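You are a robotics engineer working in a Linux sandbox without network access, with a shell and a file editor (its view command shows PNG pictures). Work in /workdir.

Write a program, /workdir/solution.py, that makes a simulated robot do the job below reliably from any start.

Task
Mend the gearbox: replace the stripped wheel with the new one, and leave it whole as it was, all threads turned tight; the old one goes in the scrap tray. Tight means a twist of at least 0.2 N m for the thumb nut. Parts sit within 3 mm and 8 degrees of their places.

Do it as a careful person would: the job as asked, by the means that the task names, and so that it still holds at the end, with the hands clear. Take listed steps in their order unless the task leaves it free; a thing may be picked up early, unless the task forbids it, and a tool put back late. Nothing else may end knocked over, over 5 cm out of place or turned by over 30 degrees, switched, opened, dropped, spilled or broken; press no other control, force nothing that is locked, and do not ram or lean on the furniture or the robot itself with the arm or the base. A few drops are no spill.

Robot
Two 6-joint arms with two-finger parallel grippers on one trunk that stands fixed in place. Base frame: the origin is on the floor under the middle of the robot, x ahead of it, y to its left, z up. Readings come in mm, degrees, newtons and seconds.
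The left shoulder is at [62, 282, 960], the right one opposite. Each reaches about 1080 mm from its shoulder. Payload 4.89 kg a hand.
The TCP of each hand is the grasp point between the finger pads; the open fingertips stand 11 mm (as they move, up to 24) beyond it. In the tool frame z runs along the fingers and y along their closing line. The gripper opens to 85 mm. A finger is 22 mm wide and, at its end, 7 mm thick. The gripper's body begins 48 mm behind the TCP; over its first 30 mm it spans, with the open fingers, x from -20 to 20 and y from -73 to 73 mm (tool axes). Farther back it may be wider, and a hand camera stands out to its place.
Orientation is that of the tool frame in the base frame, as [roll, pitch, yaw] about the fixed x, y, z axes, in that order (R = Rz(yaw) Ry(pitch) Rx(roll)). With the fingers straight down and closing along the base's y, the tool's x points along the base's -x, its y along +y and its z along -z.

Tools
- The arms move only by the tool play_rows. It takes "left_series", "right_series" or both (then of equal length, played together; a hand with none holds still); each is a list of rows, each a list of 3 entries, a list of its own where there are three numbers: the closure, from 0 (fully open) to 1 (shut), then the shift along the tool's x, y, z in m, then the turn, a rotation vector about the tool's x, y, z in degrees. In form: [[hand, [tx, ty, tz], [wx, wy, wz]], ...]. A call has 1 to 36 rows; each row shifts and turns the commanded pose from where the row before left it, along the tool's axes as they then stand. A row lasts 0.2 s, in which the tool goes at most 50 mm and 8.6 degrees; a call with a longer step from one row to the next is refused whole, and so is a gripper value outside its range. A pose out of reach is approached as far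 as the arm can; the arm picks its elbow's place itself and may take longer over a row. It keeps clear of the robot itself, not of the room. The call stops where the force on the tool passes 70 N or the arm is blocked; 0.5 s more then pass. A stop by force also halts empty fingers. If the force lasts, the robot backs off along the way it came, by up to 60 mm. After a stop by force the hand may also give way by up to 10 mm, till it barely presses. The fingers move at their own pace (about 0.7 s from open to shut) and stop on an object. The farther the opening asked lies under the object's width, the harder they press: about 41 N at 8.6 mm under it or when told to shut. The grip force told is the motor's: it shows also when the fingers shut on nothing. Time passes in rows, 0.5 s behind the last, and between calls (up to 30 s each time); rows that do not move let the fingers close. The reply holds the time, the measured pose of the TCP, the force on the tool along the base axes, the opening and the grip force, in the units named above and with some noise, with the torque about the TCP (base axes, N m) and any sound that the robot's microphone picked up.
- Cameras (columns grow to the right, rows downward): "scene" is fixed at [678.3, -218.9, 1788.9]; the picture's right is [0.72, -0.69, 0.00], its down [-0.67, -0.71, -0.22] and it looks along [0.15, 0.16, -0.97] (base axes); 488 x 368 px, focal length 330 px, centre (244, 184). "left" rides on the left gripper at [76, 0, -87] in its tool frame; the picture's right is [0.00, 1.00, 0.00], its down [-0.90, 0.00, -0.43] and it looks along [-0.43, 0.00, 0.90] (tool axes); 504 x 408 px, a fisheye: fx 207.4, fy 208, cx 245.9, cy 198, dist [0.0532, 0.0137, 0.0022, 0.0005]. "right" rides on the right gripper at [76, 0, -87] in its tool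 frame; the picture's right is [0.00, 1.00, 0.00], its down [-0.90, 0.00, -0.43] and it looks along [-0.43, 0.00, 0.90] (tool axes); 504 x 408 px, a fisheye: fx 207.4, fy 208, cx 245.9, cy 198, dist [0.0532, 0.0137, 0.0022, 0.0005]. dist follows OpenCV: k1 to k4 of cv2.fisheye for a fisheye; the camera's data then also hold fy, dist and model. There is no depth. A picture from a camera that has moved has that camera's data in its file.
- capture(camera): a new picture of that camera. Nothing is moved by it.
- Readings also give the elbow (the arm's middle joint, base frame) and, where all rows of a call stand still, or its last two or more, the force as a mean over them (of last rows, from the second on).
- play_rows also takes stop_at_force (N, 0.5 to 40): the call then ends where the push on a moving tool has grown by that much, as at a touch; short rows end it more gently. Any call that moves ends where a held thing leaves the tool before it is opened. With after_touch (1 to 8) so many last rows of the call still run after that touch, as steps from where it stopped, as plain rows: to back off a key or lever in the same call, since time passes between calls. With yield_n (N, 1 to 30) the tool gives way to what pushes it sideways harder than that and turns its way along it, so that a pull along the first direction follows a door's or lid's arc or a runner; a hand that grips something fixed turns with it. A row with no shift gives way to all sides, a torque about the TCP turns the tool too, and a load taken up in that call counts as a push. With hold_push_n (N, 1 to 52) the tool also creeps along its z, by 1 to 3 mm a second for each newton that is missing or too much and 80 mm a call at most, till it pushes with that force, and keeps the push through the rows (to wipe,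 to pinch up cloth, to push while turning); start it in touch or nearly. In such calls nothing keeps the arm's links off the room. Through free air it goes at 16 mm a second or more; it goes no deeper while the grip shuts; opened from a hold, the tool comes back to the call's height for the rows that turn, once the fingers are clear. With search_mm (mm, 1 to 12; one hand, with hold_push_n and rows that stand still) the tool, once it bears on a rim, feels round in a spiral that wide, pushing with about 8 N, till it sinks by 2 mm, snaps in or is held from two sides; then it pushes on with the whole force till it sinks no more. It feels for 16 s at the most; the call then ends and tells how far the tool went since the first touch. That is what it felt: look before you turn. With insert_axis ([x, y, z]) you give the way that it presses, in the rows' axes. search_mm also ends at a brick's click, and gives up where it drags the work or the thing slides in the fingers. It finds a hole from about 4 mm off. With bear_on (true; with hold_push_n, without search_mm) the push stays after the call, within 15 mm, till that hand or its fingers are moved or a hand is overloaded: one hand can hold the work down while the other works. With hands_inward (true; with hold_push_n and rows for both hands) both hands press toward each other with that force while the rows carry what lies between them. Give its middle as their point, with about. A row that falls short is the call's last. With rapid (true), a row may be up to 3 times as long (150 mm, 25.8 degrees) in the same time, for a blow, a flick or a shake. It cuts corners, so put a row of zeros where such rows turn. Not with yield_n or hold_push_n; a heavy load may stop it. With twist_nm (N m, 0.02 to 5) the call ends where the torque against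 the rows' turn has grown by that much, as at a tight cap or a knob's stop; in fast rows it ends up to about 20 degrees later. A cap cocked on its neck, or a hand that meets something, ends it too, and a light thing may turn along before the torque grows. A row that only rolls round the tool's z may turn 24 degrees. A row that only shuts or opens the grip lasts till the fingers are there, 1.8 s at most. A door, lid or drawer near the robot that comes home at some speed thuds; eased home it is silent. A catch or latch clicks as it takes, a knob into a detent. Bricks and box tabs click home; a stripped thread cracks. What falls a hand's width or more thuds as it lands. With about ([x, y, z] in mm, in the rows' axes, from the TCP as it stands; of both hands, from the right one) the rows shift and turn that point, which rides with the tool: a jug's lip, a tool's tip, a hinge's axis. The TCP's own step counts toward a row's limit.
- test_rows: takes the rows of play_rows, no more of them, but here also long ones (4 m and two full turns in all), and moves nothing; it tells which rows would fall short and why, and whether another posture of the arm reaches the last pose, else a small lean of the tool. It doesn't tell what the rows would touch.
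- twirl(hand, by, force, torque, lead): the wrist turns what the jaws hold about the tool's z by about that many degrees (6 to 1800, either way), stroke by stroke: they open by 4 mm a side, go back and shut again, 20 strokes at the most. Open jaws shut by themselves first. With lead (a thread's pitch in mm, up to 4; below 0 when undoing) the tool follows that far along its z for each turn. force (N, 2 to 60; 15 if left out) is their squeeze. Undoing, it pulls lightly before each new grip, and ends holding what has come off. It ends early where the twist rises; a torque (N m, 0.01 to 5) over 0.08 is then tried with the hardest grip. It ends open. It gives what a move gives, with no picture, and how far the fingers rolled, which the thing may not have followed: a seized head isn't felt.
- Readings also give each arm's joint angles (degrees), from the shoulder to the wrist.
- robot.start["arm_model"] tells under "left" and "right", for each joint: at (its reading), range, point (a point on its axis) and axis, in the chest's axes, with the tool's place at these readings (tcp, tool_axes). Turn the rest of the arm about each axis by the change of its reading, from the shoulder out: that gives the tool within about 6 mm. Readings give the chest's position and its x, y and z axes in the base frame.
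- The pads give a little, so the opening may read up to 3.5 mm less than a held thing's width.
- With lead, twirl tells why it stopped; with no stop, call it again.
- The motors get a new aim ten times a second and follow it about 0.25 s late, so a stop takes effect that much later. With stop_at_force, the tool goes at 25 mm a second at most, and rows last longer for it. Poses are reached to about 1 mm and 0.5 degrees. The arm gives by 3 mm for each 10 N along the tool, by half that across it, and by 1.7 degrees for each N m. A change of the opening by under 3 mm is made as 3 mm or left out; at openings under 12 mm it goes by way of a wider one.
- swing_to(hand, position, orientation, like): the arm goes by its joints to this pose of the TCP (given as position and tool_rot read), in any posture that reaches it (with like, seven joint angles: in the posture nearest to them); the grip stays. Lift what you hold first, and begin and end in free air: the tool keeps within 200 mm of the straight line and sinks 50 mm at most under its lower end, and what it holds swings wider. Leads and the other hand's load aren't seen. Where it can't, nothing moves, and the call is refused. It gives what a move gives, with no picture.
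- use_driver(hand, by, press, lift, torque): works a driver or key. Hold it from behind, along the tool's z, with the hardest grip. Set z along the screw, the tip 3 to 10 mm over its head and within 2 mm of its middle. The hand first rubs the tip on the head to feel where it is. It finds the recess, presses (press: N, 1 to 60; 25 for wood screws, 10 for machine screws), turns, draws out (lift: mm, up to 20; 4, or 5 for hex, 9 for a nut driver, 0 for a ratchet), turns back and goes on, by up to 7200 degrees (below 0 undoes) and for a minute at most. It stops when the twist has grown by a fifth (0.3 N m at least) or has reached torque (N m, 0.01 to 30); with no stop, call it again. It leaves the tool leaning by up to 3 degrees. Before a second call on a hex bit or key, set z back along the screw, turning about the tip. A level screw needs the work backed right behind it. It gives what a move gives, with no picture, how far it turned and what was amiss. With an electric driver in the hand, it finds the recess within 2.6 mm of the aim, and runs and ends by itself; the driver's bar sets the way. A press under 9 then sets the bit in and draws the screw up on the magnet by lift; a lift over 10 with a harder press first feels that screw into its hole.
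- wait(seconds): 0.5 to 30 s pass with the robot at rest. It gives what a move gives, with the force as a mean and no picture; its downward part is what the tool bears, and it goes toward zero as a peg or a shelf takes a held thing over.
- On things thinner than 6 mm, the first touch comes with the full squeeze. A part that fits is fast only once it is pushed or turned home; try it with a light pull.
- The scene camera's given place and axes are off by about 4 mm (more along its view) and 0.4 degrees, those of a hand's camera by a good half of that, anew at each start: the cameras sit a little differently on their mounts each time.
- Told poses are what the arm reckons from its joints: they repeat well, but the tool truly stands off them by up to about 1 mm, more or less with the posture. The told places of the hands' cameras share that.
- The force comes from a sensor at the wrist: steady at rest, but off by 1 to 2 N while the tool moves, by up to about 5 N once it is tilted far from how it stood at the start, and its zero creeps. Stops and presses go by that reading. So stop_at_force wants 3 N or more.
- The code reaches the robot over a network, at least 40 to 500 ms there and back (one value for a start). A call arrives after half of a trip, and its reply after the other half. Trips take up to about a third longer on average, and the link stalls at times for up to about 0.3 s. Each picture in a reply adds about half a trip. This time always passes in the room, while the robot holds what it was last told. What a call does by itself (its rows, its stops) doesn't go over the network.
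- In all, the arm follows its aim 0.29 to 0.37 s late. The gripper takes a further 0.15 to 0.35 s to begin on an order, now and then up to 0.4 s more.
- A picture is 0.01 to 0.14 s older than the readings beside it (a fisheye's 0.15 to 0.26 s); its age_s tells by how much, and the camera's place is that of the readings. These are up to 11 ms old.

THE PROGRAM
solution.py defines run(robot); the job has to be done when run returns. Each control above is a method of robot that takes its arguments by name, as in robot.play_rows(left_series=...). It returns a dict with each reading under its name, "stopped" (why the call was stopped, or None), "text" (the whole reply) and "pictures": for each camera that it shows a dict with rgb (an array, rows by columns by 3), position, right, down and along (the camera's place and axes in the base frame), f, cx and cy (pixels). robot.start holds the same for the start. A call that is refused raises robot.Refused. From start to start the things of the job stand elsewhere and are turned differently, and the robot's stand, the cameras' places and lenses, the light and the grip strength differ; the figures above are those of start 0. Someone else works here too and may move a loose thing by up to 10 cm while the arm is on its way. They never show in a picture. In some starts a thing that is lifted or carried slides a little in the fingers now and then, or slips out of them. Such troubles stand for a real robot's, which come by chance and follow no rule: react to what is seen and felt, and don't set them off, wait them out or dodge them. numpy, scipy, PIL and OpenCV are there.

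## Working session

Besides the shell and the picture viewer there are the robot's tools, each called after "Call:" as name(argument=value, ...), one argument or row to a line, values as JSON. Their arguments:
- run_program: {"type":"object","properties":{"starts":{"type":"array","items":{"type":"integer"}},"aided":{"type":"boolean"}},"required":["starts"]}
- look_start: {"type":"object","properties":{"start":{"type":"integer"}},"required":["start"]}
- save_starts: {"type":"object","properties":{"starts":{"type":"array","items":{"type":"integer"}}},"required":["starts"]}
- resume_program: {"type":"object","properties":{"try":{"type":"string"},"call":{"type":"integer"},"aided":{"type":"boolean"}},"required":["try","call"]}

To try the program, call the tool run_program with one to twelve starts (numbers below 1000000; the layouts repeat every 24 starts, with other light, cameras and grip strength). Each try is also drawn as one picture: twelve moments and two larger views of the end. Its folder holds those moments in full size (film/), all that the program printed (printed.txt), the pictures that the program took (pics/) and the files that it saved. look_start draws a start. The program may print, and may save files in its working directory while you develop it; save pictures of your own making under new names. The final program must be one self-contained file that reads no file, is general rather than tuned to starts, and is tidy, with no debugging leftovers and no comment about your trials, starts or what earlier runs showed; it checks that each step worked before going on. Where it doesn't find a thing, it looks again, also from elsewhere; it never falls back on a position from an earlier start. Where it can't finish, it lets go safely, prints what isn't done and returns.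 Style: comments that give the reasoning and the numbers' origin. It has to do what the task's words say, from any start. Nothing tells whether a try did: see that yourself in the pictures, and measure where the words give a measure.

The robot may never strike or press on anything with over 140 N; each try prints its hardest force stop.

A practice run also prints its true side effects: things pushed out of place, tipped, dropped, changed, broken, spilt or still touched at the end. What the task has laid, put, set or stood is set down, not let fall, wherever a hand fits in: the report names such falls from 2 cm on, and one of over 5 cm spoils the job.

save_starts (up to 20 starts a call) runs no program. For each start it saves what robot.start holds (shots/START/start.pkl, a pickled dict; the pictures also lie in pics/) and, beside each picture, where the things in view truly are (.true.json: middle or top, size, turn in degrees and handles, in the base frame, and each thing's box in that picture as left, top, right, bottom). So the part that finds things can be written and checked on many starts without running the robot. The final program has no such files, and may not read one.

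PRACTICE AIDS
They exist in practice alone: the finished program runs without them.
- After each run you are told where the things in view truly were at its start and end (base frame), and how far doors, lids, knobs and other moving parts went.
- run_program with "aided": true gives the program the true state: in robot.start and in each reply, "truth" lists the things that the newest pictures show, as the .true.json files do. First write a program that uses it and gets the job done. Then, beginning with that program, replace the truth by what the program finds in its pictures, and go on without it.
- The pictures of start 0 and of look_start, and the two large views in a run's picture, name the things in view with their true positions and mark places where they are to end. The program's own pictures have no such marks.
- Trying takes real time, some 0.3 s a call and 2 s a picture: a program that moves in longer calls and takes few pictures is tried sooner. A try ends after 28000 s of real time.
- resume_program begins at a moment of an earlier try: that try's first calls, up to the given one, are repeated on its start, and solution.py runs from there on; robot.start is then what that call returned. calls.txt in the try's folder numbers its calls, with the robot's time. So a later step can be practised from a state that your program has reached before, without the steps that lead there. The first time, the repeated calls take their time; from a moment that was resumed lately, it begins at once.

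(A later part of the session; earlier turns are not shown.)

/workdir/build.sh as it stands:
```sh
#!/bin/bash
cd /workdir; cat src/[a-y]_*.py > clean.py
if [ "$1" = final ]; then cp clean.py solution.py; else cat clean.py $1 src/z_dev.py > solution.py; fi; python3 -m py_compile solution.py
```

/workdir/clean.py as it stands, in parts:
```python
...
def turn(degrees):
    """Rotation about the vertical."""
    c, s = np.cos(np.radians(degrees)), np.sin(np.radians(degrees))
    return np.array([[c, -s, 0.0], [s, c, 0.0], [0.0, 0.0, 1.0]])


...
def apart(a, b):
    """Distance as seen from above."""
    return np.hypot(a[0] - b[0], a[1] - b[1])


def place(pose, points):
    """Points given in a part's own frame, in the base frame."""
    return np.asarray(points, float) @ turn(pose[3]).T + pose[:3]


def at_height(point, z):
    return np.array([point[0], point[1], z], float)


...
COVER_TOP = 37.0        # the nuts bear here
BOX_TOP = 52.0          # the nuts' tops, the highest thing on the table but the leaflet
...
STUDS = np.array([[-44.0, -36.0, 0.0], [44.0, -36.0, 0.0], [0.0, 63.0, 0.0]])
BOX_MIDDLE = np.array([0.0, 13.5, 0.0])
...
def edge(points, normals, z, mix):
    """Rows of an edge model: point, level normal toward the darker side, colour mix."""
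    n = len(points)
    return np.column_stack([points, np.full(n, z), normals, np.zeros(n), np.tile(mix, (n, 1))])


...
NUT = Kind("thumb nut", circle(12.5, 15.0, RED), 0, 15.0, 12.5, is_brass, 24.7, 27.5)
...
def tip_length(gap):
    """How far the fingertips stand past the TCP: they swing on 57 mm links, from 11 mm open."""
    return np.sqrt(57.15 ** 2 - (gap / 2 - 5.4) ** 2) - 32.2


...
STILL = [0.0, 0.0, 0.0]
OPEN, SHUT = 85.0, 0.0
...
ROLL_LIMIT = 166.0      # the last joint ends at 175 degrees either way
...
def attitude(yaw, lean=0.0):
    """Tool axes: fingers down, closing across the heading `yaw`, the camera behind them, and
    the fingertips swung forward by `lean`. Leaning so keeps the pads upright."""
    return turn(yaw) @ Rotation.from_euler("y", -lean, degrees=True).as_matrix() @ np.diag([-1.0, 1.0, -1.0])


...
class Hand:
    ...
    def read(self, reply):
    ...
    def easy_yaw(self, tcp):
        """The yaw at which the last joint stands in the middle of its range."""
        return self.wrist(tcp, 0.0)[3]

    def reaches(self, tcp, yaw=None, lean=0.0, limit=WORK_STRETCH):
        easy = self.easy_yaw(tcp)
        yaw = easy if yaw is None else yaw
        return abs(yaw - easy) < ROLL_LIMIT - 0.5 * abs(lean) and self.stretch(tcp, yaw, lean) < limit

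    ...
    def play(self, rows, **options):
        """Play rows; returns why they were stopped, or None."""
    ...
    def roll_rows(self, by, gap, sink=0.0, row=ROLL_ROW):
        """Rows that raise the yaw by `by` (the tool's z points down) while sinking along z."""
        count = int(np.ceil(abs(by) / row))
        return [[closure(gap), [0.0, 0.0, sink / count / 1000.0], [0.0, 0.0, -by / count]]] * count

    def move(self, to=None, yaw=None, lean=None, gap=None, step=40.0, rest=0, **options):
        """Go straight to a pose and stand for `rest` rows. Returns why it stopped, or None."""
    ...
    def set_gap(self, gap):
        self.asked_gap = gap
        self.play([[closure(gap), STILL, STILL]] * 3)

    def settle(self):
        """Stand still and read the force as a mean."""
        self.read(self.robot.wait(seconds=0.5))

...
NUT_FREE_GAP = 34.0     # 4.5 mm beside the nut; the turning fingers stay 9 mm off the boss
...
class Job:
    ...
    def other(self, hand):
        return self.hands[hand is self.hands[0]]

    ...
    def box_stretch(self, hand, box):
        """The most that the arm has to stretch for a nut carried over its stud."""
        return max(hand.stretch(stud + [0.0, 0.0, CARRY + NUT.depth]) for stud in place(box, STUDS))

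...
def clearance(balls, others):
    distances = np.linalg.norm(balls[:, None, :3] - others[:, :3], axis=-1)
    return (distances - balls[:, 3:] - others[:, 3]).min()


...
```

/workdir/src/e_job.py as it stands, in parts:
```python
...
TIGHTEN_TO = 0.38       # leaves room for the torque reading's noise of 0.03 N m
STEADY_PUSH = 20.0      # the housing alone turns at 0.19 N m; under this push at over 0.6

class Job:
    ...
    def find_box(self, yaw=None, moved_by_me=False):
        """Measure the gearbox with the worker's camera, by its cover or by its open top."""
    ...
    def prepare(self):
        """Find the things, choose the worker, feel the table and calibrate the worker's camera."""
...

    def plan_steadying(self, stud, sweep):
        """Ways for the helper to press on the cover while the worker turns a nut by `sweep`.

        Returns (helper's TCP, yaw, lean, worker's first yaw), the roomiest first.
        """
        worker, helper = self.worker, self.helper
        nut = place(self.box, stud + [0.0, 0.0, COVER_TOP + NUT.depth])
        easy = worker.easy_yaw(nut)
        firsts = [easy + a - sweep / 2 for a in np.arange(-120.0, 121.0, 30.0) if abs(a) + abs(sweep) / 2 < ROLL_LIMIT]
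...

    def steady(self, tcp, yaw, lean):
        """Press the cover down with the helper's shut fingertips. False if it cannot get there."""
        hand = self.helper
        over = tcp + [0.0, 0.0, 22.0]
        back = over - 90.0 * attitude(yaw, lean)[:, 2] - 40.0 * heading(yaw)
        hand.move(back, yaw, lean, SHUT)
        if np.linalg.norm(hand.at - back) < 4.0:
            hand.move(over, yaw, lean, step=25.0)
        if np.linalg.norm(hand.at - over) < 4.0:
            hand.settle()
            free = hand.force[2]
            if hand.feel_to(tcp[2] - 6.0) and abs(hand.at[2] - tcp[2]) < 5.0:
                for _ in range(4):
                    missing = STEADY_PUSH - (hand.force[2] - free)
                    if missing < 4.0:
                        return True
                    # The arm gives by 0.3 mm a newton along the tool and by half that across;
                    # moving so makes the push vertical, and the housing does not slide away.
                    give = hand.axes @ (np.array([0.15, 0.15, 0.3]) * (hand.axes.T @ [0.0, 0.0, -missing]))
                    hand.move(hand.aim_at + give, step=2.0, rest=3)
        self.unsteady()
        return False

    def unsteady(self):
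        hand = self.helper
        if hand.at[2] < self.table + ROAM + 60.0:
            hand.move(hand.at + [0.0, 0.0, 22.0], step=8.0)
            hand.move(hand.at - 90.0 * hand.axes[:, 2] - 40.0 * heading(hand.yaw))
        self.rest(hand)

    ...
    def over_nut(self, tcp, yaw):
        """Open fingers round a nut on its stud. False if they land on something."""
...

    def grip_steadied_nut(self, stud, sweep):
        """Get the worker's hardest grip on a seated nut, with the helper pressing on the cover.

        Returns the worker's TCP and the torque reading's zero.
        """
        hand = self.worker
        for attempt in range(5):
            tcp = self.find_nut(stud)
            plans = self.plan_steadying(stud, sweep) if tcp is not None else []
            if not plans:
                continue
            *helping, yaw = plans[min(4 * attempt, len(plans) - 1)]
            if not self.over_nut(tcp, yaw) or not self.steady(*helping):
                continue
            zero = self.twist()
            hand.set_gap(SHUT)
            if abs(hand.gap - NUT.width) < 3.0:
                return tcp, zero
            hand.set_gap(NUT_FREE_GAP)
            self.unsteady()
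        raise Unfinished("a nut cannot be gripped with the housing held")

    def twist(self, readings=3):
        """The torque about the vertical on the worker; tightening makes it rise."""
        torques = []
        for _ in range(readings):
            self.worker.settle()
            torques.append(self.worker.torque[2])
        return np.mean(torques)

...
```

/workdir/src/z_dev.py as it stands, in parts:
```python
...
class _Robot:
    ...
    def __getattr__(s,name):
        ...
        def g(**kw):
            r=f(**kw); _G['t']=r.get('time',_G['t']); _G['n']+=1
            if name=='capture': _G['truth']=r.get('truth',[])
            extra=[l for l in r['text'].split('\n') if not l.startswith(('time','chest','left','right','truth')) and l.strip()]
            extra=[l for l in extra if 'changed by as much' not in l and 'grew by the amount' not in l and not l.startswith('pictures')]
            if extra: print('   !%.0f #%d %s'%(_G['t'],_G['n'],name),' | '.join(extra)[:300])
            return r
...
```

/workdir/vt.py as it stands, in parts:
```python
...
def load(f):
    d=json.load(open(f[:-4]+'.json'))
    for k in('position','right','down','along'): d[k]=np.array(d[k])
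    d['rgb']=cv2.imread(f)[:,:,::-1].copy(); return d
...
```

```bash
cd /workdir && cut -c1-210 runs/010_start0/printed.txt | grep -v '^\.\.\.' | head -150
```

```text
   !5 #3 capture taken
   !5 #4 capture taken
   !5 #5 capture taken
  survey 5 #5 
   !10 #7 capture taken
   fit10 #7 cover [836.16  67.94 772.   -33.18] q0.97 err [2.55 1.23] dz 0.0 yaw -0.2 tilt 0
  feel_to 15 #9 to 780.0 {'step': 5.0} False l [769.8 179.7 780.6] y-0.1 l0.0 F[-0.3 -0.2  0.1] T0.00 gap24.8
  feel_to 18 #10 to 750.0  True l [770.  179.8 765. ] y-0.1 l0.0 F[-0.6 -0.2  0.9] T0.00 gap24.8
   !22 #13 capture taken
   fit22 #13 cover [836.04  68.28 772.48 -33.18] q0.97 err [2.43 1.58] dz 0.5 yaw -0.2 tilt 0
   !26 #16 capture taken
   fit26 #16 cover [834.01  68.72 772.48 -33.14] q0.99 err [0.39 2.02] dz 0.5 yaw -0.1 tilt 0
   !30 #19 capture taken
   fit30 #19 cover [835.63  68.57 772.48 -32.86] q0.95 err [1.96 1.91] dz 0.5 yaw 0.1 tilt 0
   !32 #21 capture taken
   fit32 #21 cover [835.73  68.01 772.48 -33.13] q0.99 err [2.11 1.32] dz 0.5 yaw -0.1 tilt 0
   !36 #24 capture taken
   fit36 #24 cover [835.74  66.82 772.48 -33.16] q1.00 err [2.13 0.12] dz 0.5 yaw -0.2 tilt 0
   !40 #27 capture taken
   fit40 #27 cover [833.77  66.93 772.48 -33.16] q0.98 err [0.16 0.23] dz 0.5 yaw -0.2 tilt 0
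   mount [-0.82 -1.61  0.01 -0.13  0.19  0.04] [834.8   67.72 772.48 -33.08] 0.1215333056206247
  prepare 40 #27 worker left table 740.5 {'new wheel': array([885.  , 277.5 , 740.48,   0.  ]), 'tray': array([ 715.  , -170.  ,  740.48,    0.  ])}
   !41 #29 capture taken
   fit41 #29 cover [834.73  67.36 772.48 -33.1 ] q0.99 err [1.1  0.67] dz 0.5 yaw -0.1 tilt 0
   fit41 #29 thumb nut [778.83  61.58 777.48   0.  ] q1.00 err [1.83 0.58] dz 0.5 yaw 0.0 tilt 0
  feel_to 48 #33 to 807.0 {'step': 4.0} False l [778.6  61.1 807.1] y43.0 l0.1 F[-0.2 -0.1  0.6] T0.01 gap36.7
  align 49 #34 l err [ 0.08 -0.51  0.22] -0.1
  twist 52 #37 0.003 l [778.6  60.9 805.1] y43.0 l0.1 F[-0.12 -0.08  0.31] T0.01 gap36.7
  twist 55 #39 0.020 l [778.3  61.1 805.1] y43.0 l-0.4 F[-1.41  0.58  0.47] T0.02 gap24.8
push [778.2  60.9 805. ] [-5.13  2.15 14.93] [0.01 0.18 0.04]
push [778.3  60.9 805. ] [-6.67  2.78 20.57] [0.11 0.25 0.04]
push [778.3  60.8 805. ] [-7.28  2.98 22.62] [0.08 0.25 0.04]
turn -7.6 T 0.117 [778.8  60.9 803.8] [-6.93  2.81 20.8 ]
turn -15.9 T 0.167 [779.2  61.  802.4] [-3.71  0.74 17.15]
turn -23.5 T 0.287 [779.   60.6 802.1] [-4.67 -0.62 16.34]
turn -31.4 T 0.257 [778.4  60.4 801.9] [-6.35 -1.2  16.44]
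turn -39.5 T 0.347 [778.5  60.8 801.9] [-7.04  0.63 16.75]
turn -47.6 T 0.227 [778.4  60.9 801.9] [-7.19  1.03 16.77]
turn -55.3 T 0.327 [778.3  61.3 802. ] [-6.55  2.17 16.83]
turn -63.0 T 0.407 [778.8  61.5 802. ] [-6.18  2.42 16.36]
turn -70.9 T 0.407 [779.5  61.3 802. ] [-1.71  1.23 15.58]
turn -79.4 T 0.327 [778.9  62.2 802.1] [-5.28  4.43 16.22]
turn -87.4 T 0.327 [779.   62.6 802.1] [-4.51  3.97 16.18]
turn -95.2 T 0.417 [780.   62.5 802. ] [-2.85  4.71 15.7 ]
turn -103.2 T 0.367 [780.5  61.7 802. ] [ 0.95  1.52 15.1 ]
turn -111.2 T 0.387 [780.4  62.7 801.9] [-0.89  4.53 15.47]
turn -119.1 T 0.387 [780.9  63.8 801.8] [-1.02  7.77 15.83]
turn -127.3 T 0.417 [781.5  62.  802. ] [ 1.59  2.99 14.66]
  twist 88 #61 0.260 l [781.5  62.  802. ] y-84.4 l0.1 F[ 3.66  3.14 14.35] T0.13 gap24.5
  twist 91 #63 0.100 l [780.9  61.8 801.7] y-84.3 l0.1 F[4.32 1.93 7.12] T0.10 gap24.5
   !98 #68 capture taken
   fit98 #68 cover [821.58  63.5  772.48 -55.6 ] q0.33 err [-14.28  24.13] dz 0.5 yaw 0.4 tilt 0
   fit98 #68 cover [836.92  41.08 772.48 -55.86] q0.99 err [1.09 1.66] dz 0.5 yaw 0.1 tilt 0
   !99 #70 capture taken
   fit99 #70 cover [836.97  40.83 772.48 -55.83] q1.00 err [1.14 1.41] dz 0.5 yaw 0.2 tilt 0
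   fit99 #70 thumb nut [831.93 -15.1  777.48   0.  ] q1.00 err [1.93 1.9 ] dz 0.5 yaw 0.0 tilt 0
  feel_to 105 #74 to 807.0 {'step': 4.0} False l [831.5 -15.1 806.3] y39.1 l-0.1 F[0.2 0.3 0.3] T0.00 gap37.3
  align 108 #77 l err [ 0.18 -0.35 -0.48] 0.3
  twist 111 #80 -0.003 l [832.2 -15.8 804.5] y39.6 l-0.1 F[ 0.06 -0.11  0.16] T0.00 gap37.3
  twist 114 #82 0.020 l [832.2 -15.9 804.6] y39.6 l-0.1 F[ 0.19 -0.19  0.52] T0.02 gap24.8
push [832.2 -15.9 804.6] [-1.51  0.72  7.25] [ 0.05  0.05 -0.02]
push [832.2 -15.9 804.6] [-2.71  1.32 12.35] [-0.04  0.17  0.02]
turn -7.2 T 0.173 [832.4 -16.1 804.5] [-2.94  1.28 12.28]
turn -15.6 T 0.143 [832.6 -16.2 803.9] [-0.39 -0.67 10.13]
turn -23.4 T 0.153 [832.9 -16.3 803. ] [ 0.49 -0.95  9.21]
turn -31.1 T 0.273 [833.1 -16.6 802.7] [ 0.33 -1.38  8.07]
turn -39.0 T 0.263 [833.1 -16.9 802.7] [ 0.26 -1.5   7.83]
turn -47.1 T 0.293 [831.7 -16.6 802.1] [-2.17 -2.15  7.3 ]
turn -55.5 T 0.173 [831.4 -16.7 802.1] [-3.27 -0.83  7.26]
turn -62.9 T 0.373 [831.2 -16.8 802.1] [-2.49 -2.67  7.51]
turn -71.2 T 0.323 [832.2 -15.6 802.1] [-0.11 -0.9   7.11]
turn -79.2 T 0.293 [831.9 -15.6 802.1] [-3.08  0.75  7.87]
turn -87.3 T 0.283 [831.9 -15.4 802. ] [-3.23  1.05  8.12]
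turn -95.3 T 0.353 [832.3 -15.3 802.1] [-1.31  0.16  8.  ]
turn -102.9 T 0.373 [833.  -15.3 802. ] [-1.46  0.93  7.95]
turn -111.0 T 0.343 [832.9 -15.5 802. ] [0.36 0.19 7.7 ]
turn -119.1 T 0.363 [833.1 -15.3 802. ] [-1.52  0.35  7.93]
turn -127.3 T 0.333 [833.  -15.4 802. ] [1.08 0.02 7.52]
  twist 146 #103 0.283 l [832.9 -15.3 802. ] y-88.2 l-0.1 F[0.88 0.35 7.55] T0.26 gap24.8
  twist 149 #105 0.110 l [832.9 -15.3 802. ] y-88.2 l0.1 F[0.01 1.73 4.68] T0.11 gap24.8
   !154 #109 capture taken
   fit154 #109 cover [841.91  30.39 772.48 -42.04] q0.15 err [-35.05  17.42] dz 0.5 yaw 54.0 tilt 0
   fit154 #109 cover [873.94  26.09 772.48 -95.36] q0.97 err [1.38 1.83] dz 0.5 yaw 0.6 tilt 0
   !157 #112 capture taken
   fit157 #112 cover [873.81  25.92 772.48 -95.36] q1.00 err [1.25 1.66] dz 0.5 yaw 0.6 tilt 0
  feel_to 162 #116 to 807.0 {'step': 5.0} False l [873.9  25.6 806.8] y-5.2 l0.1 F[0.3 0.  0.6] T0.00 gap57.2
  align 163 #117 l err [ 0.09 -0.22 -0.18] -0.3
  feel_to 165 #118 to 803.0  False l [874.   25.9 803.1] y-5.7 l0.1 F[0.3 0.  0.4] T0.00 gap57.2
  grasp 167 #119 cover l [873.9  25.4 803.5] y-5.7 l-0.2 F[ 1.06 -1.44  1.13] T0.00 gap43.9 grip [ 0.03  0.   31.02]
   !176 #124 capture taken
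   fit176 #124 cover [815.59  55.4  772.48 -95.06] q0.98 err [1.04 1.21] dz 0.5 yaw -0.1 tilt 0
  slide_box 176 #124 [815.31  54.24 740.48 -95.36] -> [815.59  55.4  740.48 -95.06]
   !178 #126 capture taken
   fit178 #126 cover [815.66  55.48 772.48 -95.1 ] q0.99 err [1.11 1.28] dz 0.5 yaw -0.1 tilt 0
   fit178 #126 thumb nut [877.9   49.95 777.48   0.  ] q1.00 err [0.9  1.95] dz 0.5 yaw 0.0 tilt 0
  feel_to 183 #130 to 807.0 {'step': 4.0} False l [878.2  49.8 806.5] y44.1 l0.0 F[-0.3  0.1  0.1] T0.00 gap37.3
  align 184 #131 l err [-0.06  0.08 -0.08] -0.2
  twist 187 #134 0.007 l [878.1  50.  804.9] y44.1 l0.0 F[-0.09  0.18  0.36] T0.01 gap37.3
  twist 190 #136 0.010 l [878.3  49.9 805.1] y44.1 l0.0 F[ 0.88 -0.5   1.01] T0.01 gap24.8
push [878.3  49.8 805.1] [-2.49  0.94 12.59] [0.02 0.09 0.03]
push [878.3  49.8 805. ] [-4.27  1.66 19.35] [-0.03  0.12  0.03]
push [878.3  49.8 805. ] [-5.32  2.12 22.74] [-0.02  0.16  0.02]
turn -7.9 T 0.083 [878.6  49.6 803.1] [-3.29  1.26 19.21]
turn -15.9 T 0.233 [878.4  49.3 802. ] [-0.91 -1.29 17.21]
turn -23.5 T 0.363 [878.1  48.8 802.1] [-0.16 -1.83 17.58]
turn -31.6 T 0.423 [877.7  48.6 802.1] [-2.86 -2.78 17.69]
turn -39.6 T 0.413 [878.1  48.9 802.1] [-1.84 -2.5  17.42]
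turn -47.4 T 0.283 [879.1  49.2 802. ] [ 0.64 -1.17 17.05]
turn -55.5 T 0.233 [878.6  49.5 802.1] [-1.12 -0.51 17.45]
turn -63.7 T 0.323 [878.6  49.7 802. ] [-2.38  0.29 17.34]
turn -71.6 T 0.293 [878.6  49.7 802.2] [-2.48  1.11 17.63]
turn -79.4 T 0.413 [879.   49.7 802.2] [ 0.23 -0.29 17.19]
turn -87.5 T 0.403 [879.3  49.5 802.1] [ 1.75  0.12 16.68]
turn -95.7 T 0.273 [879.5  49.4 802.1] [ 1.55  0.27 16.27]
turn -103.6 T 0.263 [879.7  49.2 802.1] [ 1.8   0.27 15.95]
turn -111.6 T 0.363 [879.8  49.  802.2] [ 4.01 -1.81 15.41]
turn -119.6 T 0.353 [879.7  49.2 802.2] [ 5.91 -2.29 15.87]
turn -127.5 T 0.443 [879.7  49.  802.1] [ 3.51 -3.35 15.73]
  twist 223 #158 0.337 l [879.6  49.  802.1] y-83.5 l0.3 F[ 3.58 -3.35 15.95] T0.31 gap24.5
  twist 226 #160 0.020 l [879.5  49.1 802.2] y-83.5 l0.2 F[ 3.92 -3.26  7.53] T0.02 gap24.5
   !233 #165 capture taken
   fit233 #165 cover [ 818.79   62.85  772.48 -101.57] q1.00 err [1.02 1.14] dz 0.5 yaw 0.4 tilt 0
```

```bash
cd /workdir && python3 -c "
import json,glob
f=sorted(glob.glob('shots/0/pics/*left*.true.json')+glob.glob('shots/0/*left*.true.json'))
print(f)
d=json.load(open(f[0]))
for x in d if isinstance(d,list) else d['things']: print(x)
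" | cut -c1-420 | head -12; ls runs/010_start0; python3 -c "
import pickle
s=pickle.load(open('/workdir/shots/0/start.pkl','rb'))
print(s['arm_model']['left'])"
```

```text
['shots/0/pics/000_left.true.json']
{'name': 'gear housing', 'centre': [841.0, 78.0, 765.0], 'size': [112.0, 123.0, 50.0], 'yaw': -33.0, 'tilt': 0, 'foot_top_z': [740.0, 790.0], 'box': [179, 255, 201, 289]}
{'name': 'worm shaft', 'centre': [880.0, 84.0, 758.0], 'size': [169.0, 37.0, 18.0], 'yaw': -33.0, 'tilt': 0, 'foot_top_z': [750.0, 767.0], 'box': [166, 262, 193, 297]}
{'name': 'new wheel', 'centre': [888.0, 280.0, 763.0], 'size': [62.0, 62.0, 47.0], 'yaw': -167.0, 'tilt': 0, 'foot_top_z': [740.0, 787.0], 'box': [232, 275, 254, 294]}
{'name': 'gear cover', 'centre': [841.0, 78.0, 781.0], 'size': [112.0, 123.0, 19.0], 'yaw': -33.0, 'tilt': 0, 'foot_top_z': [772.0, 791.0], 'box': [168, 263, 199, 295]}
{'name': 'thumb nut', 'centre': [777.0, 61.0, 784.0], 'size': [25.0, 25.0, 15.0], 'yaw': -33.0, 'tilt': 0, 'foot_top_z': [777.0, 792.0]}
{'name': 'thumb nut', 'centre': [851.0, 12.0, 784.0], 'size': [25.0, 25.0, 15.0], 'yaw': -33.0, 'tilt': 0, 'foot_top_z': [777.0, 792.0]}
{'name': 'thumb nut', 'centre': [868.0, 119.0, 784.0], 'size': [25.0, 25.0, 15.0], 'yaw': -33.0, 'tilt': 0, 'foot_top_z': [777.0, 792.0], 'box': [182, 281, 192, 290]}
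{'name': 'stripped wheel', 'centre': [834.0, 66.0, 766.0], 'size': [62.0, 62.0, 47.0], 'yaw': -33.0, 'tilt': 0, 'foot_top_z': [742.0, 789.0]}
{'name': 'scrap tray', 'top': [702.0, -194.0, 744.0], 'size': [144.0, 114.0], 'yaw': -96.0}
{'name': 'scrap tray', 'centre': [702.0, -194.0, 755.0], 'size': [150.0, 120.0, 30.0], 'yaw': -96.0, 'tilt': 0, 'foot_top_z': [740.0, 770.0], 'box': [59, 207, 111, 252]}
calls.txt
film
film.png
pics
printed.txt
solution.py
{'at': [-0.77, -9.87, 0.0, 106.31, 96.49, 90.0, -0.78], 'range': [[-170.0, 170.0], [-95.0, 112.0], [0.0, 0.0], [2.0, 164.0], [-66.0, 273.0], [-170.0, 170.0], [-175.0, 175.0]], 'point': [[60.0, 420.0, 0.0], [61.8, 282.0, 0.0], [61.8, 282.0, 0.0], [-12.8, 412.0, 418.7], [376.7, 417.2, 374.8], [378.4, 290.2, 374.7], [478.5, 291.6, 274.8]], 'axis': [[0.0, 0.0, -1.0], [-0.0134, 0.9999, 0.0], [0.0, 0.0, 0.0], [-0.0134, 0.9999, 0.0], [0.0134, -0.9999, 0.0], [0.9999, 0.0134, 0.0009], [-0.0009, 0.0001, 1.0]], 'slides': [False, False, False, False, False, False, False], 'tcp': [478.7, 291.6, 132.8], 'tool_axes': [[-1.0, 0.0003, -0.0009], [0.0003, 1.0, -0.0001], [0.0009, -0.0001, -1.0]]}
```

View /workdir/runs/010_start0/film.png

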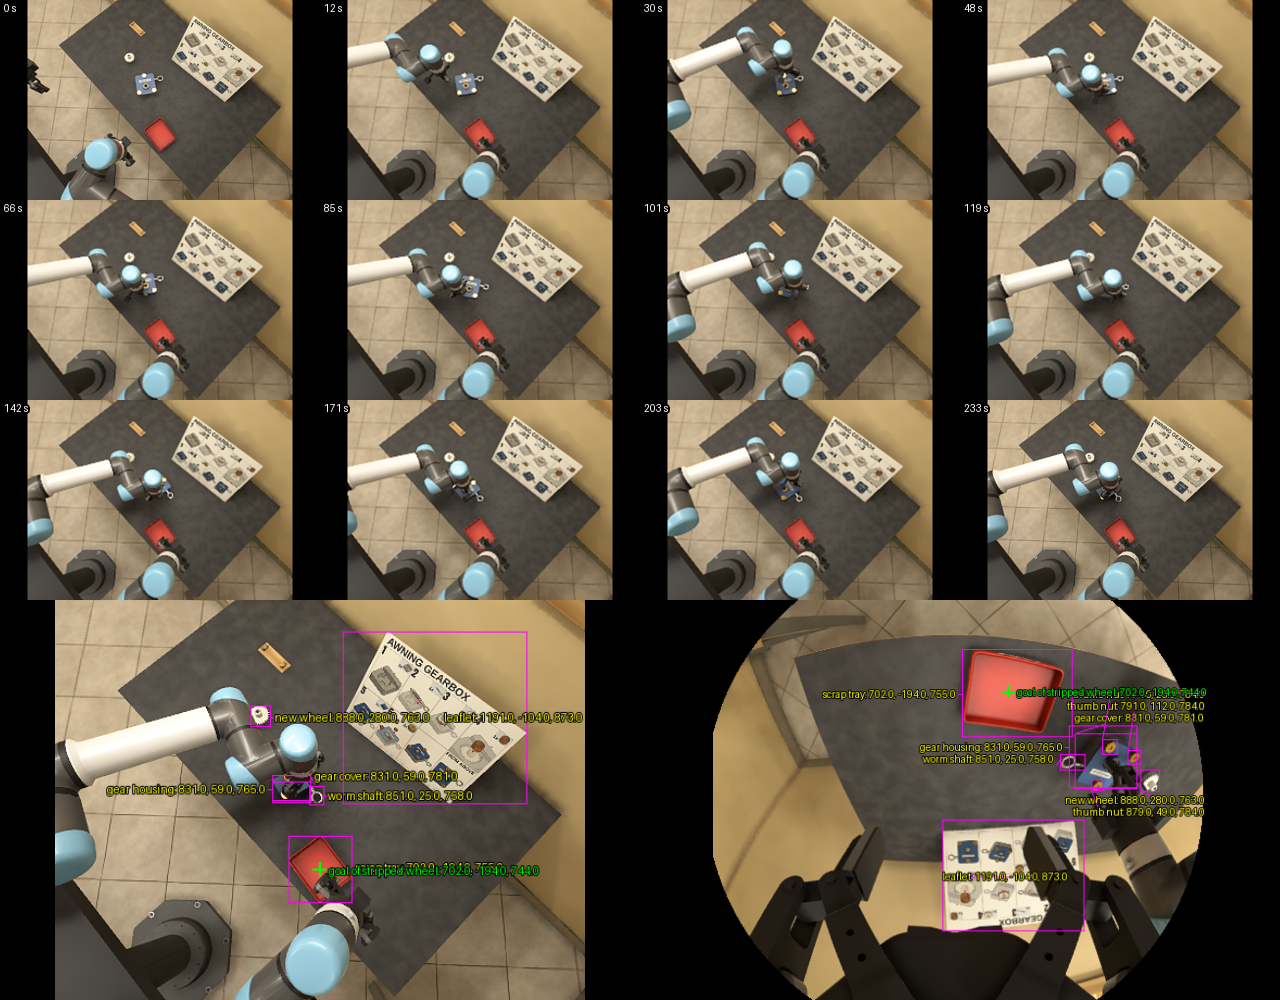

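```bash
cd /workdir && cat > plan_test.py <<'E'
import pickle,json,glob,types,time,sys
exec(open('clean.py').read())
np.set_printoptions(precision=0,suppress=True,linewidth=200)
def plan(self, k, sweep):
    worker, helper = self.worker, self.helper
    stud=STUDS[k]
    nut = place(self.box, stud + [0.0, 0.0, COVER_TOP + NUT.depth])
    easy = worker.easy_yaw(nut)
    firsts = [easy + a - sweep / 2 for a in np.arange(-120.0, 121.0, 30.0) if abs(a) + abs(sweep) / 2 < ROLL_LIMIT]
    swept = np.array([np.vstack([worker.balls(nut, first + s * sweep, 0.0, NUT_FREE_GAP) for s in (0.0, 0.5, 1.0)]) for first in firsts])
    pts=[s+[0,0,BOX_TOP] for j,s in enumerate(STUDS) if j!=k]
    pts+=[np.array([x,y,COVER_TOP]) for x,y in ((-45,62),(45,62),(-46,15),(46,15))]
    plans=[]
    for n,point in enumerate(place(self.box,pts)):
        lever=apart(point,nut); natural=helper.easy_yaw(point)
        raised = np.array([np.append(place(self.box, s + [0.0, 0.0, 44.0]), r) for s, r in ((np.zeros(3), 23.0), *((s, 14.0) for s in STUDS))])
        for swerve, lean in itertools.product(np.arange(-90.0, 91.0, 15.0), (20.0, 30.0,40.0)):
            yaw = natural + swerve
            tcp = point - attitude(yaw, lean) @ [11.0, 0.0, tip_length(SHUT)]
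            if lever < 55.0 or not helper.reaches(tcp + [0.0, 0.0, 25.0], yaw, lean): continue
            balls = helper.balls(tcp, yaw, lean, SHUT)
            if n>1 and clearance(balls, raised) < 3.0: continue
            room = [clearance(balls, s) for s in swept]
            plans.append((max(room),n,swerve,lean))
    a=[p for p in plans if p[1]<2]; b=[p for p in plans if p[1]>1]
    return ' / '.join('%4.0f n%d s%4d l%d'%max(x) if x else '      none      ' for x in (a,b))
for s in range(20):
    st=pickle.load(open(f'shots/{s}/start.pkl','rb'))
    t=[x for f in glob.glob(f'shots/{s}/pics/*.true.json') for x in json.load(open(f))['things'] if x['name']=='gear cover'][0] if isinstance(json.load(open(glob.glob(f'shots/{s}/pics/*.true.json')[0])),dict) else [x for f in glob.glob(f'shots/{s}/pics/*.true.json') for x in json.load(open(f)) if x['name']=='gear cover'][0]
    j=Job(types.SimpleNamespace(start=st))
    j.box=np.append(at_height(t['centre'],740)-turn(t['yaw'])@BOX_MIDDLE,t['yaw'])
    j.worker=min(j.hands,key=lambda h:j.box_stretch(h,j.box)); j.helper=j.other(j.worker)
    print('%2d'%s,j.box[[0,1,3]],j.worker.side[0],int(j.box_stretch(j.worker,j.box)),' | '.join(plan(j,k,-50.) for k in range(3)))
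E
python3 plan_test.py
```

```text
 0 [834.  67. -33.] l 787   40 n0 s  90 l40 /   26 n5 s  75 l40 |   25 n0 s -60 l40 /   29 n4 s -45 l40 |   66 n1 s  45 l40 /   29 n5 s  75 l40
 1 [ 819.  -43. -111.] r 789   10 n0 s  45 l40 /   -2 n2 s -75 l40 |   44 n0 s -75 l40 /   70 n2 s -75 l40 |   66 n0 s -30 l40 /   29 n4 s -60 l40
 2 [ 761.   38. -133.] l 756   63 n1 s  75 l40 /   88 n3 s  90 l40 |   47 n1 s  90 l40 /   64 n2 s  90 l40 |   38 n1 s -45 l40 /   20 n5 s  15 l40
 3 [732.  28. -53.] l 703   45 n0 s  90 l40 /   66 n3 s  90 l40 |   18 n0 s -45 l40 /   10 n4 s -45 l40 |   60 n1 s  60 l40 /   30 n5 s  45 l40
 4 [ 737.   36. -138.] l 735   65 n1 s  75 l40 /   85 n3 s  90 l40 |   50 n1 s  90 l40 /   66 n2 s  90 l40 |   39 n1 s -60 l40 /   19 n5 s   0 l40
 5 [854. -54. -83.] r 831   -9 n1 s -60 l30 /   25 n2 s -75 l40 |   45 n0 s -45 l40 /   79 n2 s -75 l40 |   51 n0 s -15 l40 /   30 n4 s -30 l40
 6 [841. -58. -24.] r 805   64 n1 s -90 l40 /   72 n3 s -75 l40 |   60 n1 s -60 l40 /   90 n2 s -75 l40 |   41 n0 s  45 l40 /   14 n4 s  60 l40
 7 [768. -67. -30.] r 742   60 n1 s -90 l40 /   73 n3 s -90 l40 |   61 n1 s -90 l40 /   92 n2 s -45 l40 |   40 n0 s  45 l40 /   13 n4 s  15 l40
 8 [ 846.   -6. -145.] r 826   25 n0 s  60 l40 /   31 n5 s  45 l40 |   39 n0 s -90 l40 /   23 n4 s -75 l40 |   65 n0 s -45 l40 /   30 n4 s -75 l40
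 9 [789.  35. -53.] l 750   43 n0 s  90 l40 /   53 n5 s  90 l40 |   19 n0 s -45 l40 /    9 n4 s -45 l40 |   59 n1 s  60 l40 /   31 n5 s  45 l40
10 [ 751.  143. -102.] l 703   54 n1 s  75 l40 /   86 n3 s  90 l40 |   21 n1 s  75 l40 /   43 n3 s  90 l40 |   46 n1 s   0 l40 /   27 n5 s  15 l40
11 [825.  -5. -33.] l 814   37 n0 s  90 l40 /   33 n5 s  90 l40 |   25 n0 s -60 l40 /   34 n4 s -45 l40 |   63 n1 s  45 l40 /   31 n5 s  90 l40
12 [776. 178. -31.] l 689   35 n0 s  75 l40 /   21 n5 s  60 l40 |   21 n0 s -45 l40 /   24 n4 s -45 l40 |   65 n1 s  75 l40 /   27 n5 s  60 l40
13 [ 751.    4. -117.] r 742   18 n0 s  45 l40 /    3 n2 s -90 l40 |   41 n0 s -90 l40 /   68 n2 s -90 l40 |   62 n0 s -15 l40 /   32 n4 s -60 l40
14 [785.  64. -98.] l 765   54 n1 s  75 l40 /   86 n3 s  90 l40 |   10 n1 s  75 l40 /   33 n3 s  90 l40 |   51 n1 s  15 l40 /   30 n5 s  30 l40
15 [748. -13. -65.] l 745   41 n1 s  90 l40 /   68 n3 s  90 l40 |   17 n0 s -45 l40 /    6 n3 s  90 l40 |   62 n1 s  15 l40 /   32 n5 s  60 l40
16 [ 824.   35. -115.] l 815   52 n1 s  75 l40 /   89 n3 s  75 l40 |   21 n1 s  75 l40 /   49 n3 s  90 l40 |   43 n1 s -15 l40 /   25 n5 s  15 l40
17 [864.  76. -54.] l 805   40 n0 s  90 l40 /   27 n5 s  60 l40 |   21 n0 s -45 l40 /    4 n4 s -45 l40 |   60 n1 s  15 l40 /   32 n5 s  45 l40
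18 [ 733.   68. -100.] l 716   61 n1 s  90 l40 /   87 n3 s  90 l40 |   32 n1 s  90 l40 /   35 n3 s  90 l40 |   50 n1 s  15 l40 /   30 n5 s  30 l40
19 [845.  75. -94.] l 814   44 n0 s  45 l40 /   78 n3 s  75 l40 |  -10 n1 s  60 l40 /   23 n3 s  75 l40 |   52 n1 s  15 l40 /   30 n5 s  30 l40
```

```bash
cd /workdir && python3 - <<'E'
import re
s=open('src/e_job.py').read()
a=s.index('    def plan_steadying'); b=s.index('    def steady(')
s=s[:a]+'''    def plan_steadying(self, box, stud):
        """Ways for the helper to press on the gearbox while the worker turns the nut on a stud.

        Returns (helper's TCP, yaw, lean, worker's middle yaw), the roomiest first.
        """
        worker, helper = self.worker, self.helper
        nut = place(box, stud + [0.0, 0.0, COVER_TOP + NUT.depth])
        middles = worker.easy_yaw(nut) + np.arange(-120.0, 121.0, 30.0)
        swept = [np.vstack([worker.balls(nut, middle + side * SWEEP / 2, 0.0, NUT_FREE_GAP)
                            for side in (-1, 0, 1)]) for middle in middles]
        # The boss and the nuts, as balls 8 mm under their tops.
        raised = np.array([np.append(place(box, s + [0.0, 0.0, BOX_TOP - 8.0]), r)
                           for s, r in ((np.zeros(3), 23.0), *((s, 14.0) for s in STUDS))])
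        # To press on: the other nuts, and the cover's two free corners, 11 mm in from its edge.
        points = [s + [0.0, 0.0, BOX_TOP] for s in STUDS] + [[x, 62.0, COVER_TOP] for x in (-45.0, 45.0)]
        plans = []
        for point in place(box, points):
            if apart(point, nut) < 60.0:
                continue
            around = np.array([ball for ball in raised if apart(ball, point) > 1.0])
            for swerve, lean in itertools.product(np.arange(-90.0, 91.0, 15.0), (30.0, 45.0)):
                yaw = helper.easy_yaw(point) + swerve
                tcp = point - attitude(yaw, lean) @ [11.0, 0.0, tip_length(SHUT)]    # the tips' low edge
                if not helper.reaches(tcp + [0.0, 0.0, 25.0], yaw, lean):
                    continue
                balls = helper.balls(tcp, yaw, lean, SHUT)
                room = [clearance(balls, s) for s in swept]
                if max(room) > 12.0 and clearance(balls, around) > 3.0:
                    # More than 40 mm of room gains nothing; then the plainer posture is better.
                    score = min(max(room), 40.0) - 0.1 * abs(swerve) - 0.1 * lean
                    plans.append((score, tcp, yaw, lean, middles[np.argmax(room)]))
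        return [plan[1:] for plan in sorted(plans, key=lambda plan: -plan[0])]

'''+s[b:]
s=s.replace('STEADY_PUSH = 20.0 ','SWEEP = 50.0            # of a stroke under load, with the helper close by\nSTEADY_PUSH = 15.0 ')
s=s.replace('''    def grip_steadied_nut(self, stud, sweep):''','''    def grip_steadied_nut(self, stud, way):''')
s=s.replace('self.plan_steadying(stud, sweep) if','self.plan_steadying(self.box, stud) if')
s=s.replace('if not self.over_nut(tcp, yaw) or','if not self.over_nut(tcp, yaw - way * SWEEP / 2) or')
open('src/e_job.py','w').write(s)
E
cat > exp.py <<'E'

def run(robot):
    job=Job(robot); job.prepare()
    hand=job.worker
    def nuts():
        t=robot.capture(camera='scene')['truth']
        print('TRUE',[(x['name'][:9],x['centre'][:2],x['yaw']) for x in t if x['name'] in('thumb nut','gear housing')])
    for k in (0,1,2):
        tcp,z=job.grip_steadied_nut(STUDS[k],-1); f0=hand.force[2]; yaw=hand.yaw
        print('grip',robot.wait(seconds=0.5)[hand.side+'_grasp_force'])
        for rep in range(2):
            for i in range(10):
                hand.play(hand.roll_rows(-5.,SHUT,row=2.5)+[[1.,STILL,STILL]]*2)
                print('turn %.1f T %.3f'%(hand.yaw-yaw,hand.torque[2]-z),hand.at,hand.force,job.helper.force)
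            job.twist(); job.helper.settle(); print(job.helper.force)
            hand.set_gap(NUT_FREE_GAP)
            t=robot.capture(camera=hand.side)['truth']; print('TRUE',[(x['name'][:9],x['centre'][:2],x['yaw']) for x in t if x['name'] in('thumb nut','gear housing')])
            if k or rep: break
            hand.move(yaw=yaw); hand.set_gap(SHUT)
        job.unsteady()
    job.find_box()
E
sed -i "s/and not l.startswith('pictures')\]/and not l.startswith(('pictures','taken'))]/" src/z_dev.py
./build.sh exp.py
```

```text
(no output)
```

Call:
run_program(
  starts=[0,1],
  aided=true,
)

```text
start 0: the program ran to its end; ended at 269 s after 177 calls; force stops 0; side effects: none; picture: runs/011_start0/film.png
truly, at the start (base frame, mm): gear housing middle [841.0, 78.0, 765.0], turned -33.0 degrees; worm shaft middle [880.0, 84.0, 758.0], turned -33.0 degrees; new wheel middle [888.0, 280.0, 763.0], turned -167.0 degrees; gear cover middle [841.0, 78.0, 781.0], turned -33.0 degrees; thumb nut middle [777.0, 61.0, 784.0], turned -33.0 degrees; thumb nut middle [851.0, 12.0, 784.0], turned -33.0 degrees; thumb nut middle [868.0, 119.0, 784.0], turned -33.0 degrees; stripped wheel middle [834.0, 66.0, 766.0], turned -33.0 degrees; scrap tray top [702.0, -194.0, 744.0], turned -96.0 degrees; scrap tray middle [702.0, -194.0, 755.0], turned -96.0 degrees
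truly, at the end (base frame, mm): gear housing middle [843.0, 81.0, 765.0], turned -34.0 degrees; worm shaft middle [883.0, 86.0, 758.0], turned -34.0 degrees; new wheel middle [888.0, 280.0, 763.0], turned -167.0 degrees; bronze bush middle [836.0, 70.0, 777.0], turned -34.0 degrees; gear cover middle [843.0, 81.0, 781.0], turned -34.0 degrees; thumb nut middle [779.0, 64.0, 784.0], turned -55.0 degrees; thumb nut middle [852.0, 15.0, 784.0], turned -51.0 degrees; thumb nut middle [871.0, 122.0, 784.0], turned -51.0 degrees; stripped wheel middle [836.0, 70.0, 766.0], turned -34.0 degrees; scrap tray top [702.0, -194.0, 744.0], turned -96.0 degrees; scrap tray middle [702.0, -194.0, 755.0], turned -96.0 degrees; leaflet middle [1191.0, -104.0, 873.0], turned -85.0 degrees; shaft rest middle [1065.0, 410.0, 749.0], turned -90.0 degrees
..............................................................................................................................................................................................................................................................................................................................................................................................................................................................................................................................................................................................................................................................................................................................................................................................................................................................................................................................................................................................................................................................................................................................................................................................................................................................................................................................................................................................................................................................................................................................................................................................................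.....................................................................................................................................................................................................................................................................................................................................................................................................................................................................................................................................................................................................................................................................................................................................................................................................................................................................................................................................................................................

start 1: the program ran to its end; ended at 62 s after 39 calls; force stops 0; side effects: none; picture: runs/011_start1/film.png
truly, at the start (base frame, mm): gear housing middle [832.0, -48.0, 765.0], turned -111.0 degrees; worm shaft middle [846.0, -85.0, 758.0], turned -111.0 degrees; new wheel middle [936.0, 90.0, 763.0], turned -53.0 degrees; bronze bush middle [819.0, -43.0, 777.0], turned -111.0 degrees; gear cover middle [832.0, -48.0, 781.0], turned -111.0 degrees; thumb nut middle [801.0, 11.0, 784.0], turned -111.0 degrees; thumb nut middle [770.0, -72.0, 784.0], turned -111.0 degrees; thumb nut middle [878.0, -65.0, 784.0], turned -111.0 degrees; stripped wheel middle [819.0, -43.0, 766.0], turned -111.0 degrees; scrap tray top [849.0, -339.0, 744.0], turned -72.0 degrees; scrap tray middle [849.0, -339.0, 755.0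], turned -72.0 degrees
truly, at the end (base frame, mm): gear housing middle [832.0, -48.0, 765.0], turned -111.0 degrees; worm shaft middle [846.0, -85.0, 758.0], turned -111.0 degrees; new wheel middle [936.0, 90.0, 763.0], turned -53.0 degrees; bronze bush middle [819.0, -43.0, 777.0], turned -111.0 degrees; gear cover middle [832.0, -48.0, 781.0], turned -111.0 degrees; thumb nut middle [801.0, 11.0, 784.0], turned -111.0 degrees; thumb nut middle [770.0, -72.0, 784.0], turned -111.0 degrees; thumb nut middle [878.0, -65.0, 784.0], turned -111.0 degrees; stripped wheel middle [819.0, -43.0, 766.0], turned -111.0 degrees; scrap tray top [849.0, -339.0, 744.0], turned -72.0 degrees; scrap tray middle [849.0, -339.0, 755.0], turned -72.0 degrees
........................................................................................................................................................................................................................................................................................................................................................................................................................................................................................................................................................................................................................................................................................................................................................................................................................................................................................................................................................................................................................................................................................................................................................................................................................................................................................................................................................................................................................................................................................................................................................................................................................................................................................................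...........................................................................................................................................................................................................................................................................................................................................................................................................................................................................................................................................................................................................................................................................................................................................................................................................................................................................................
```

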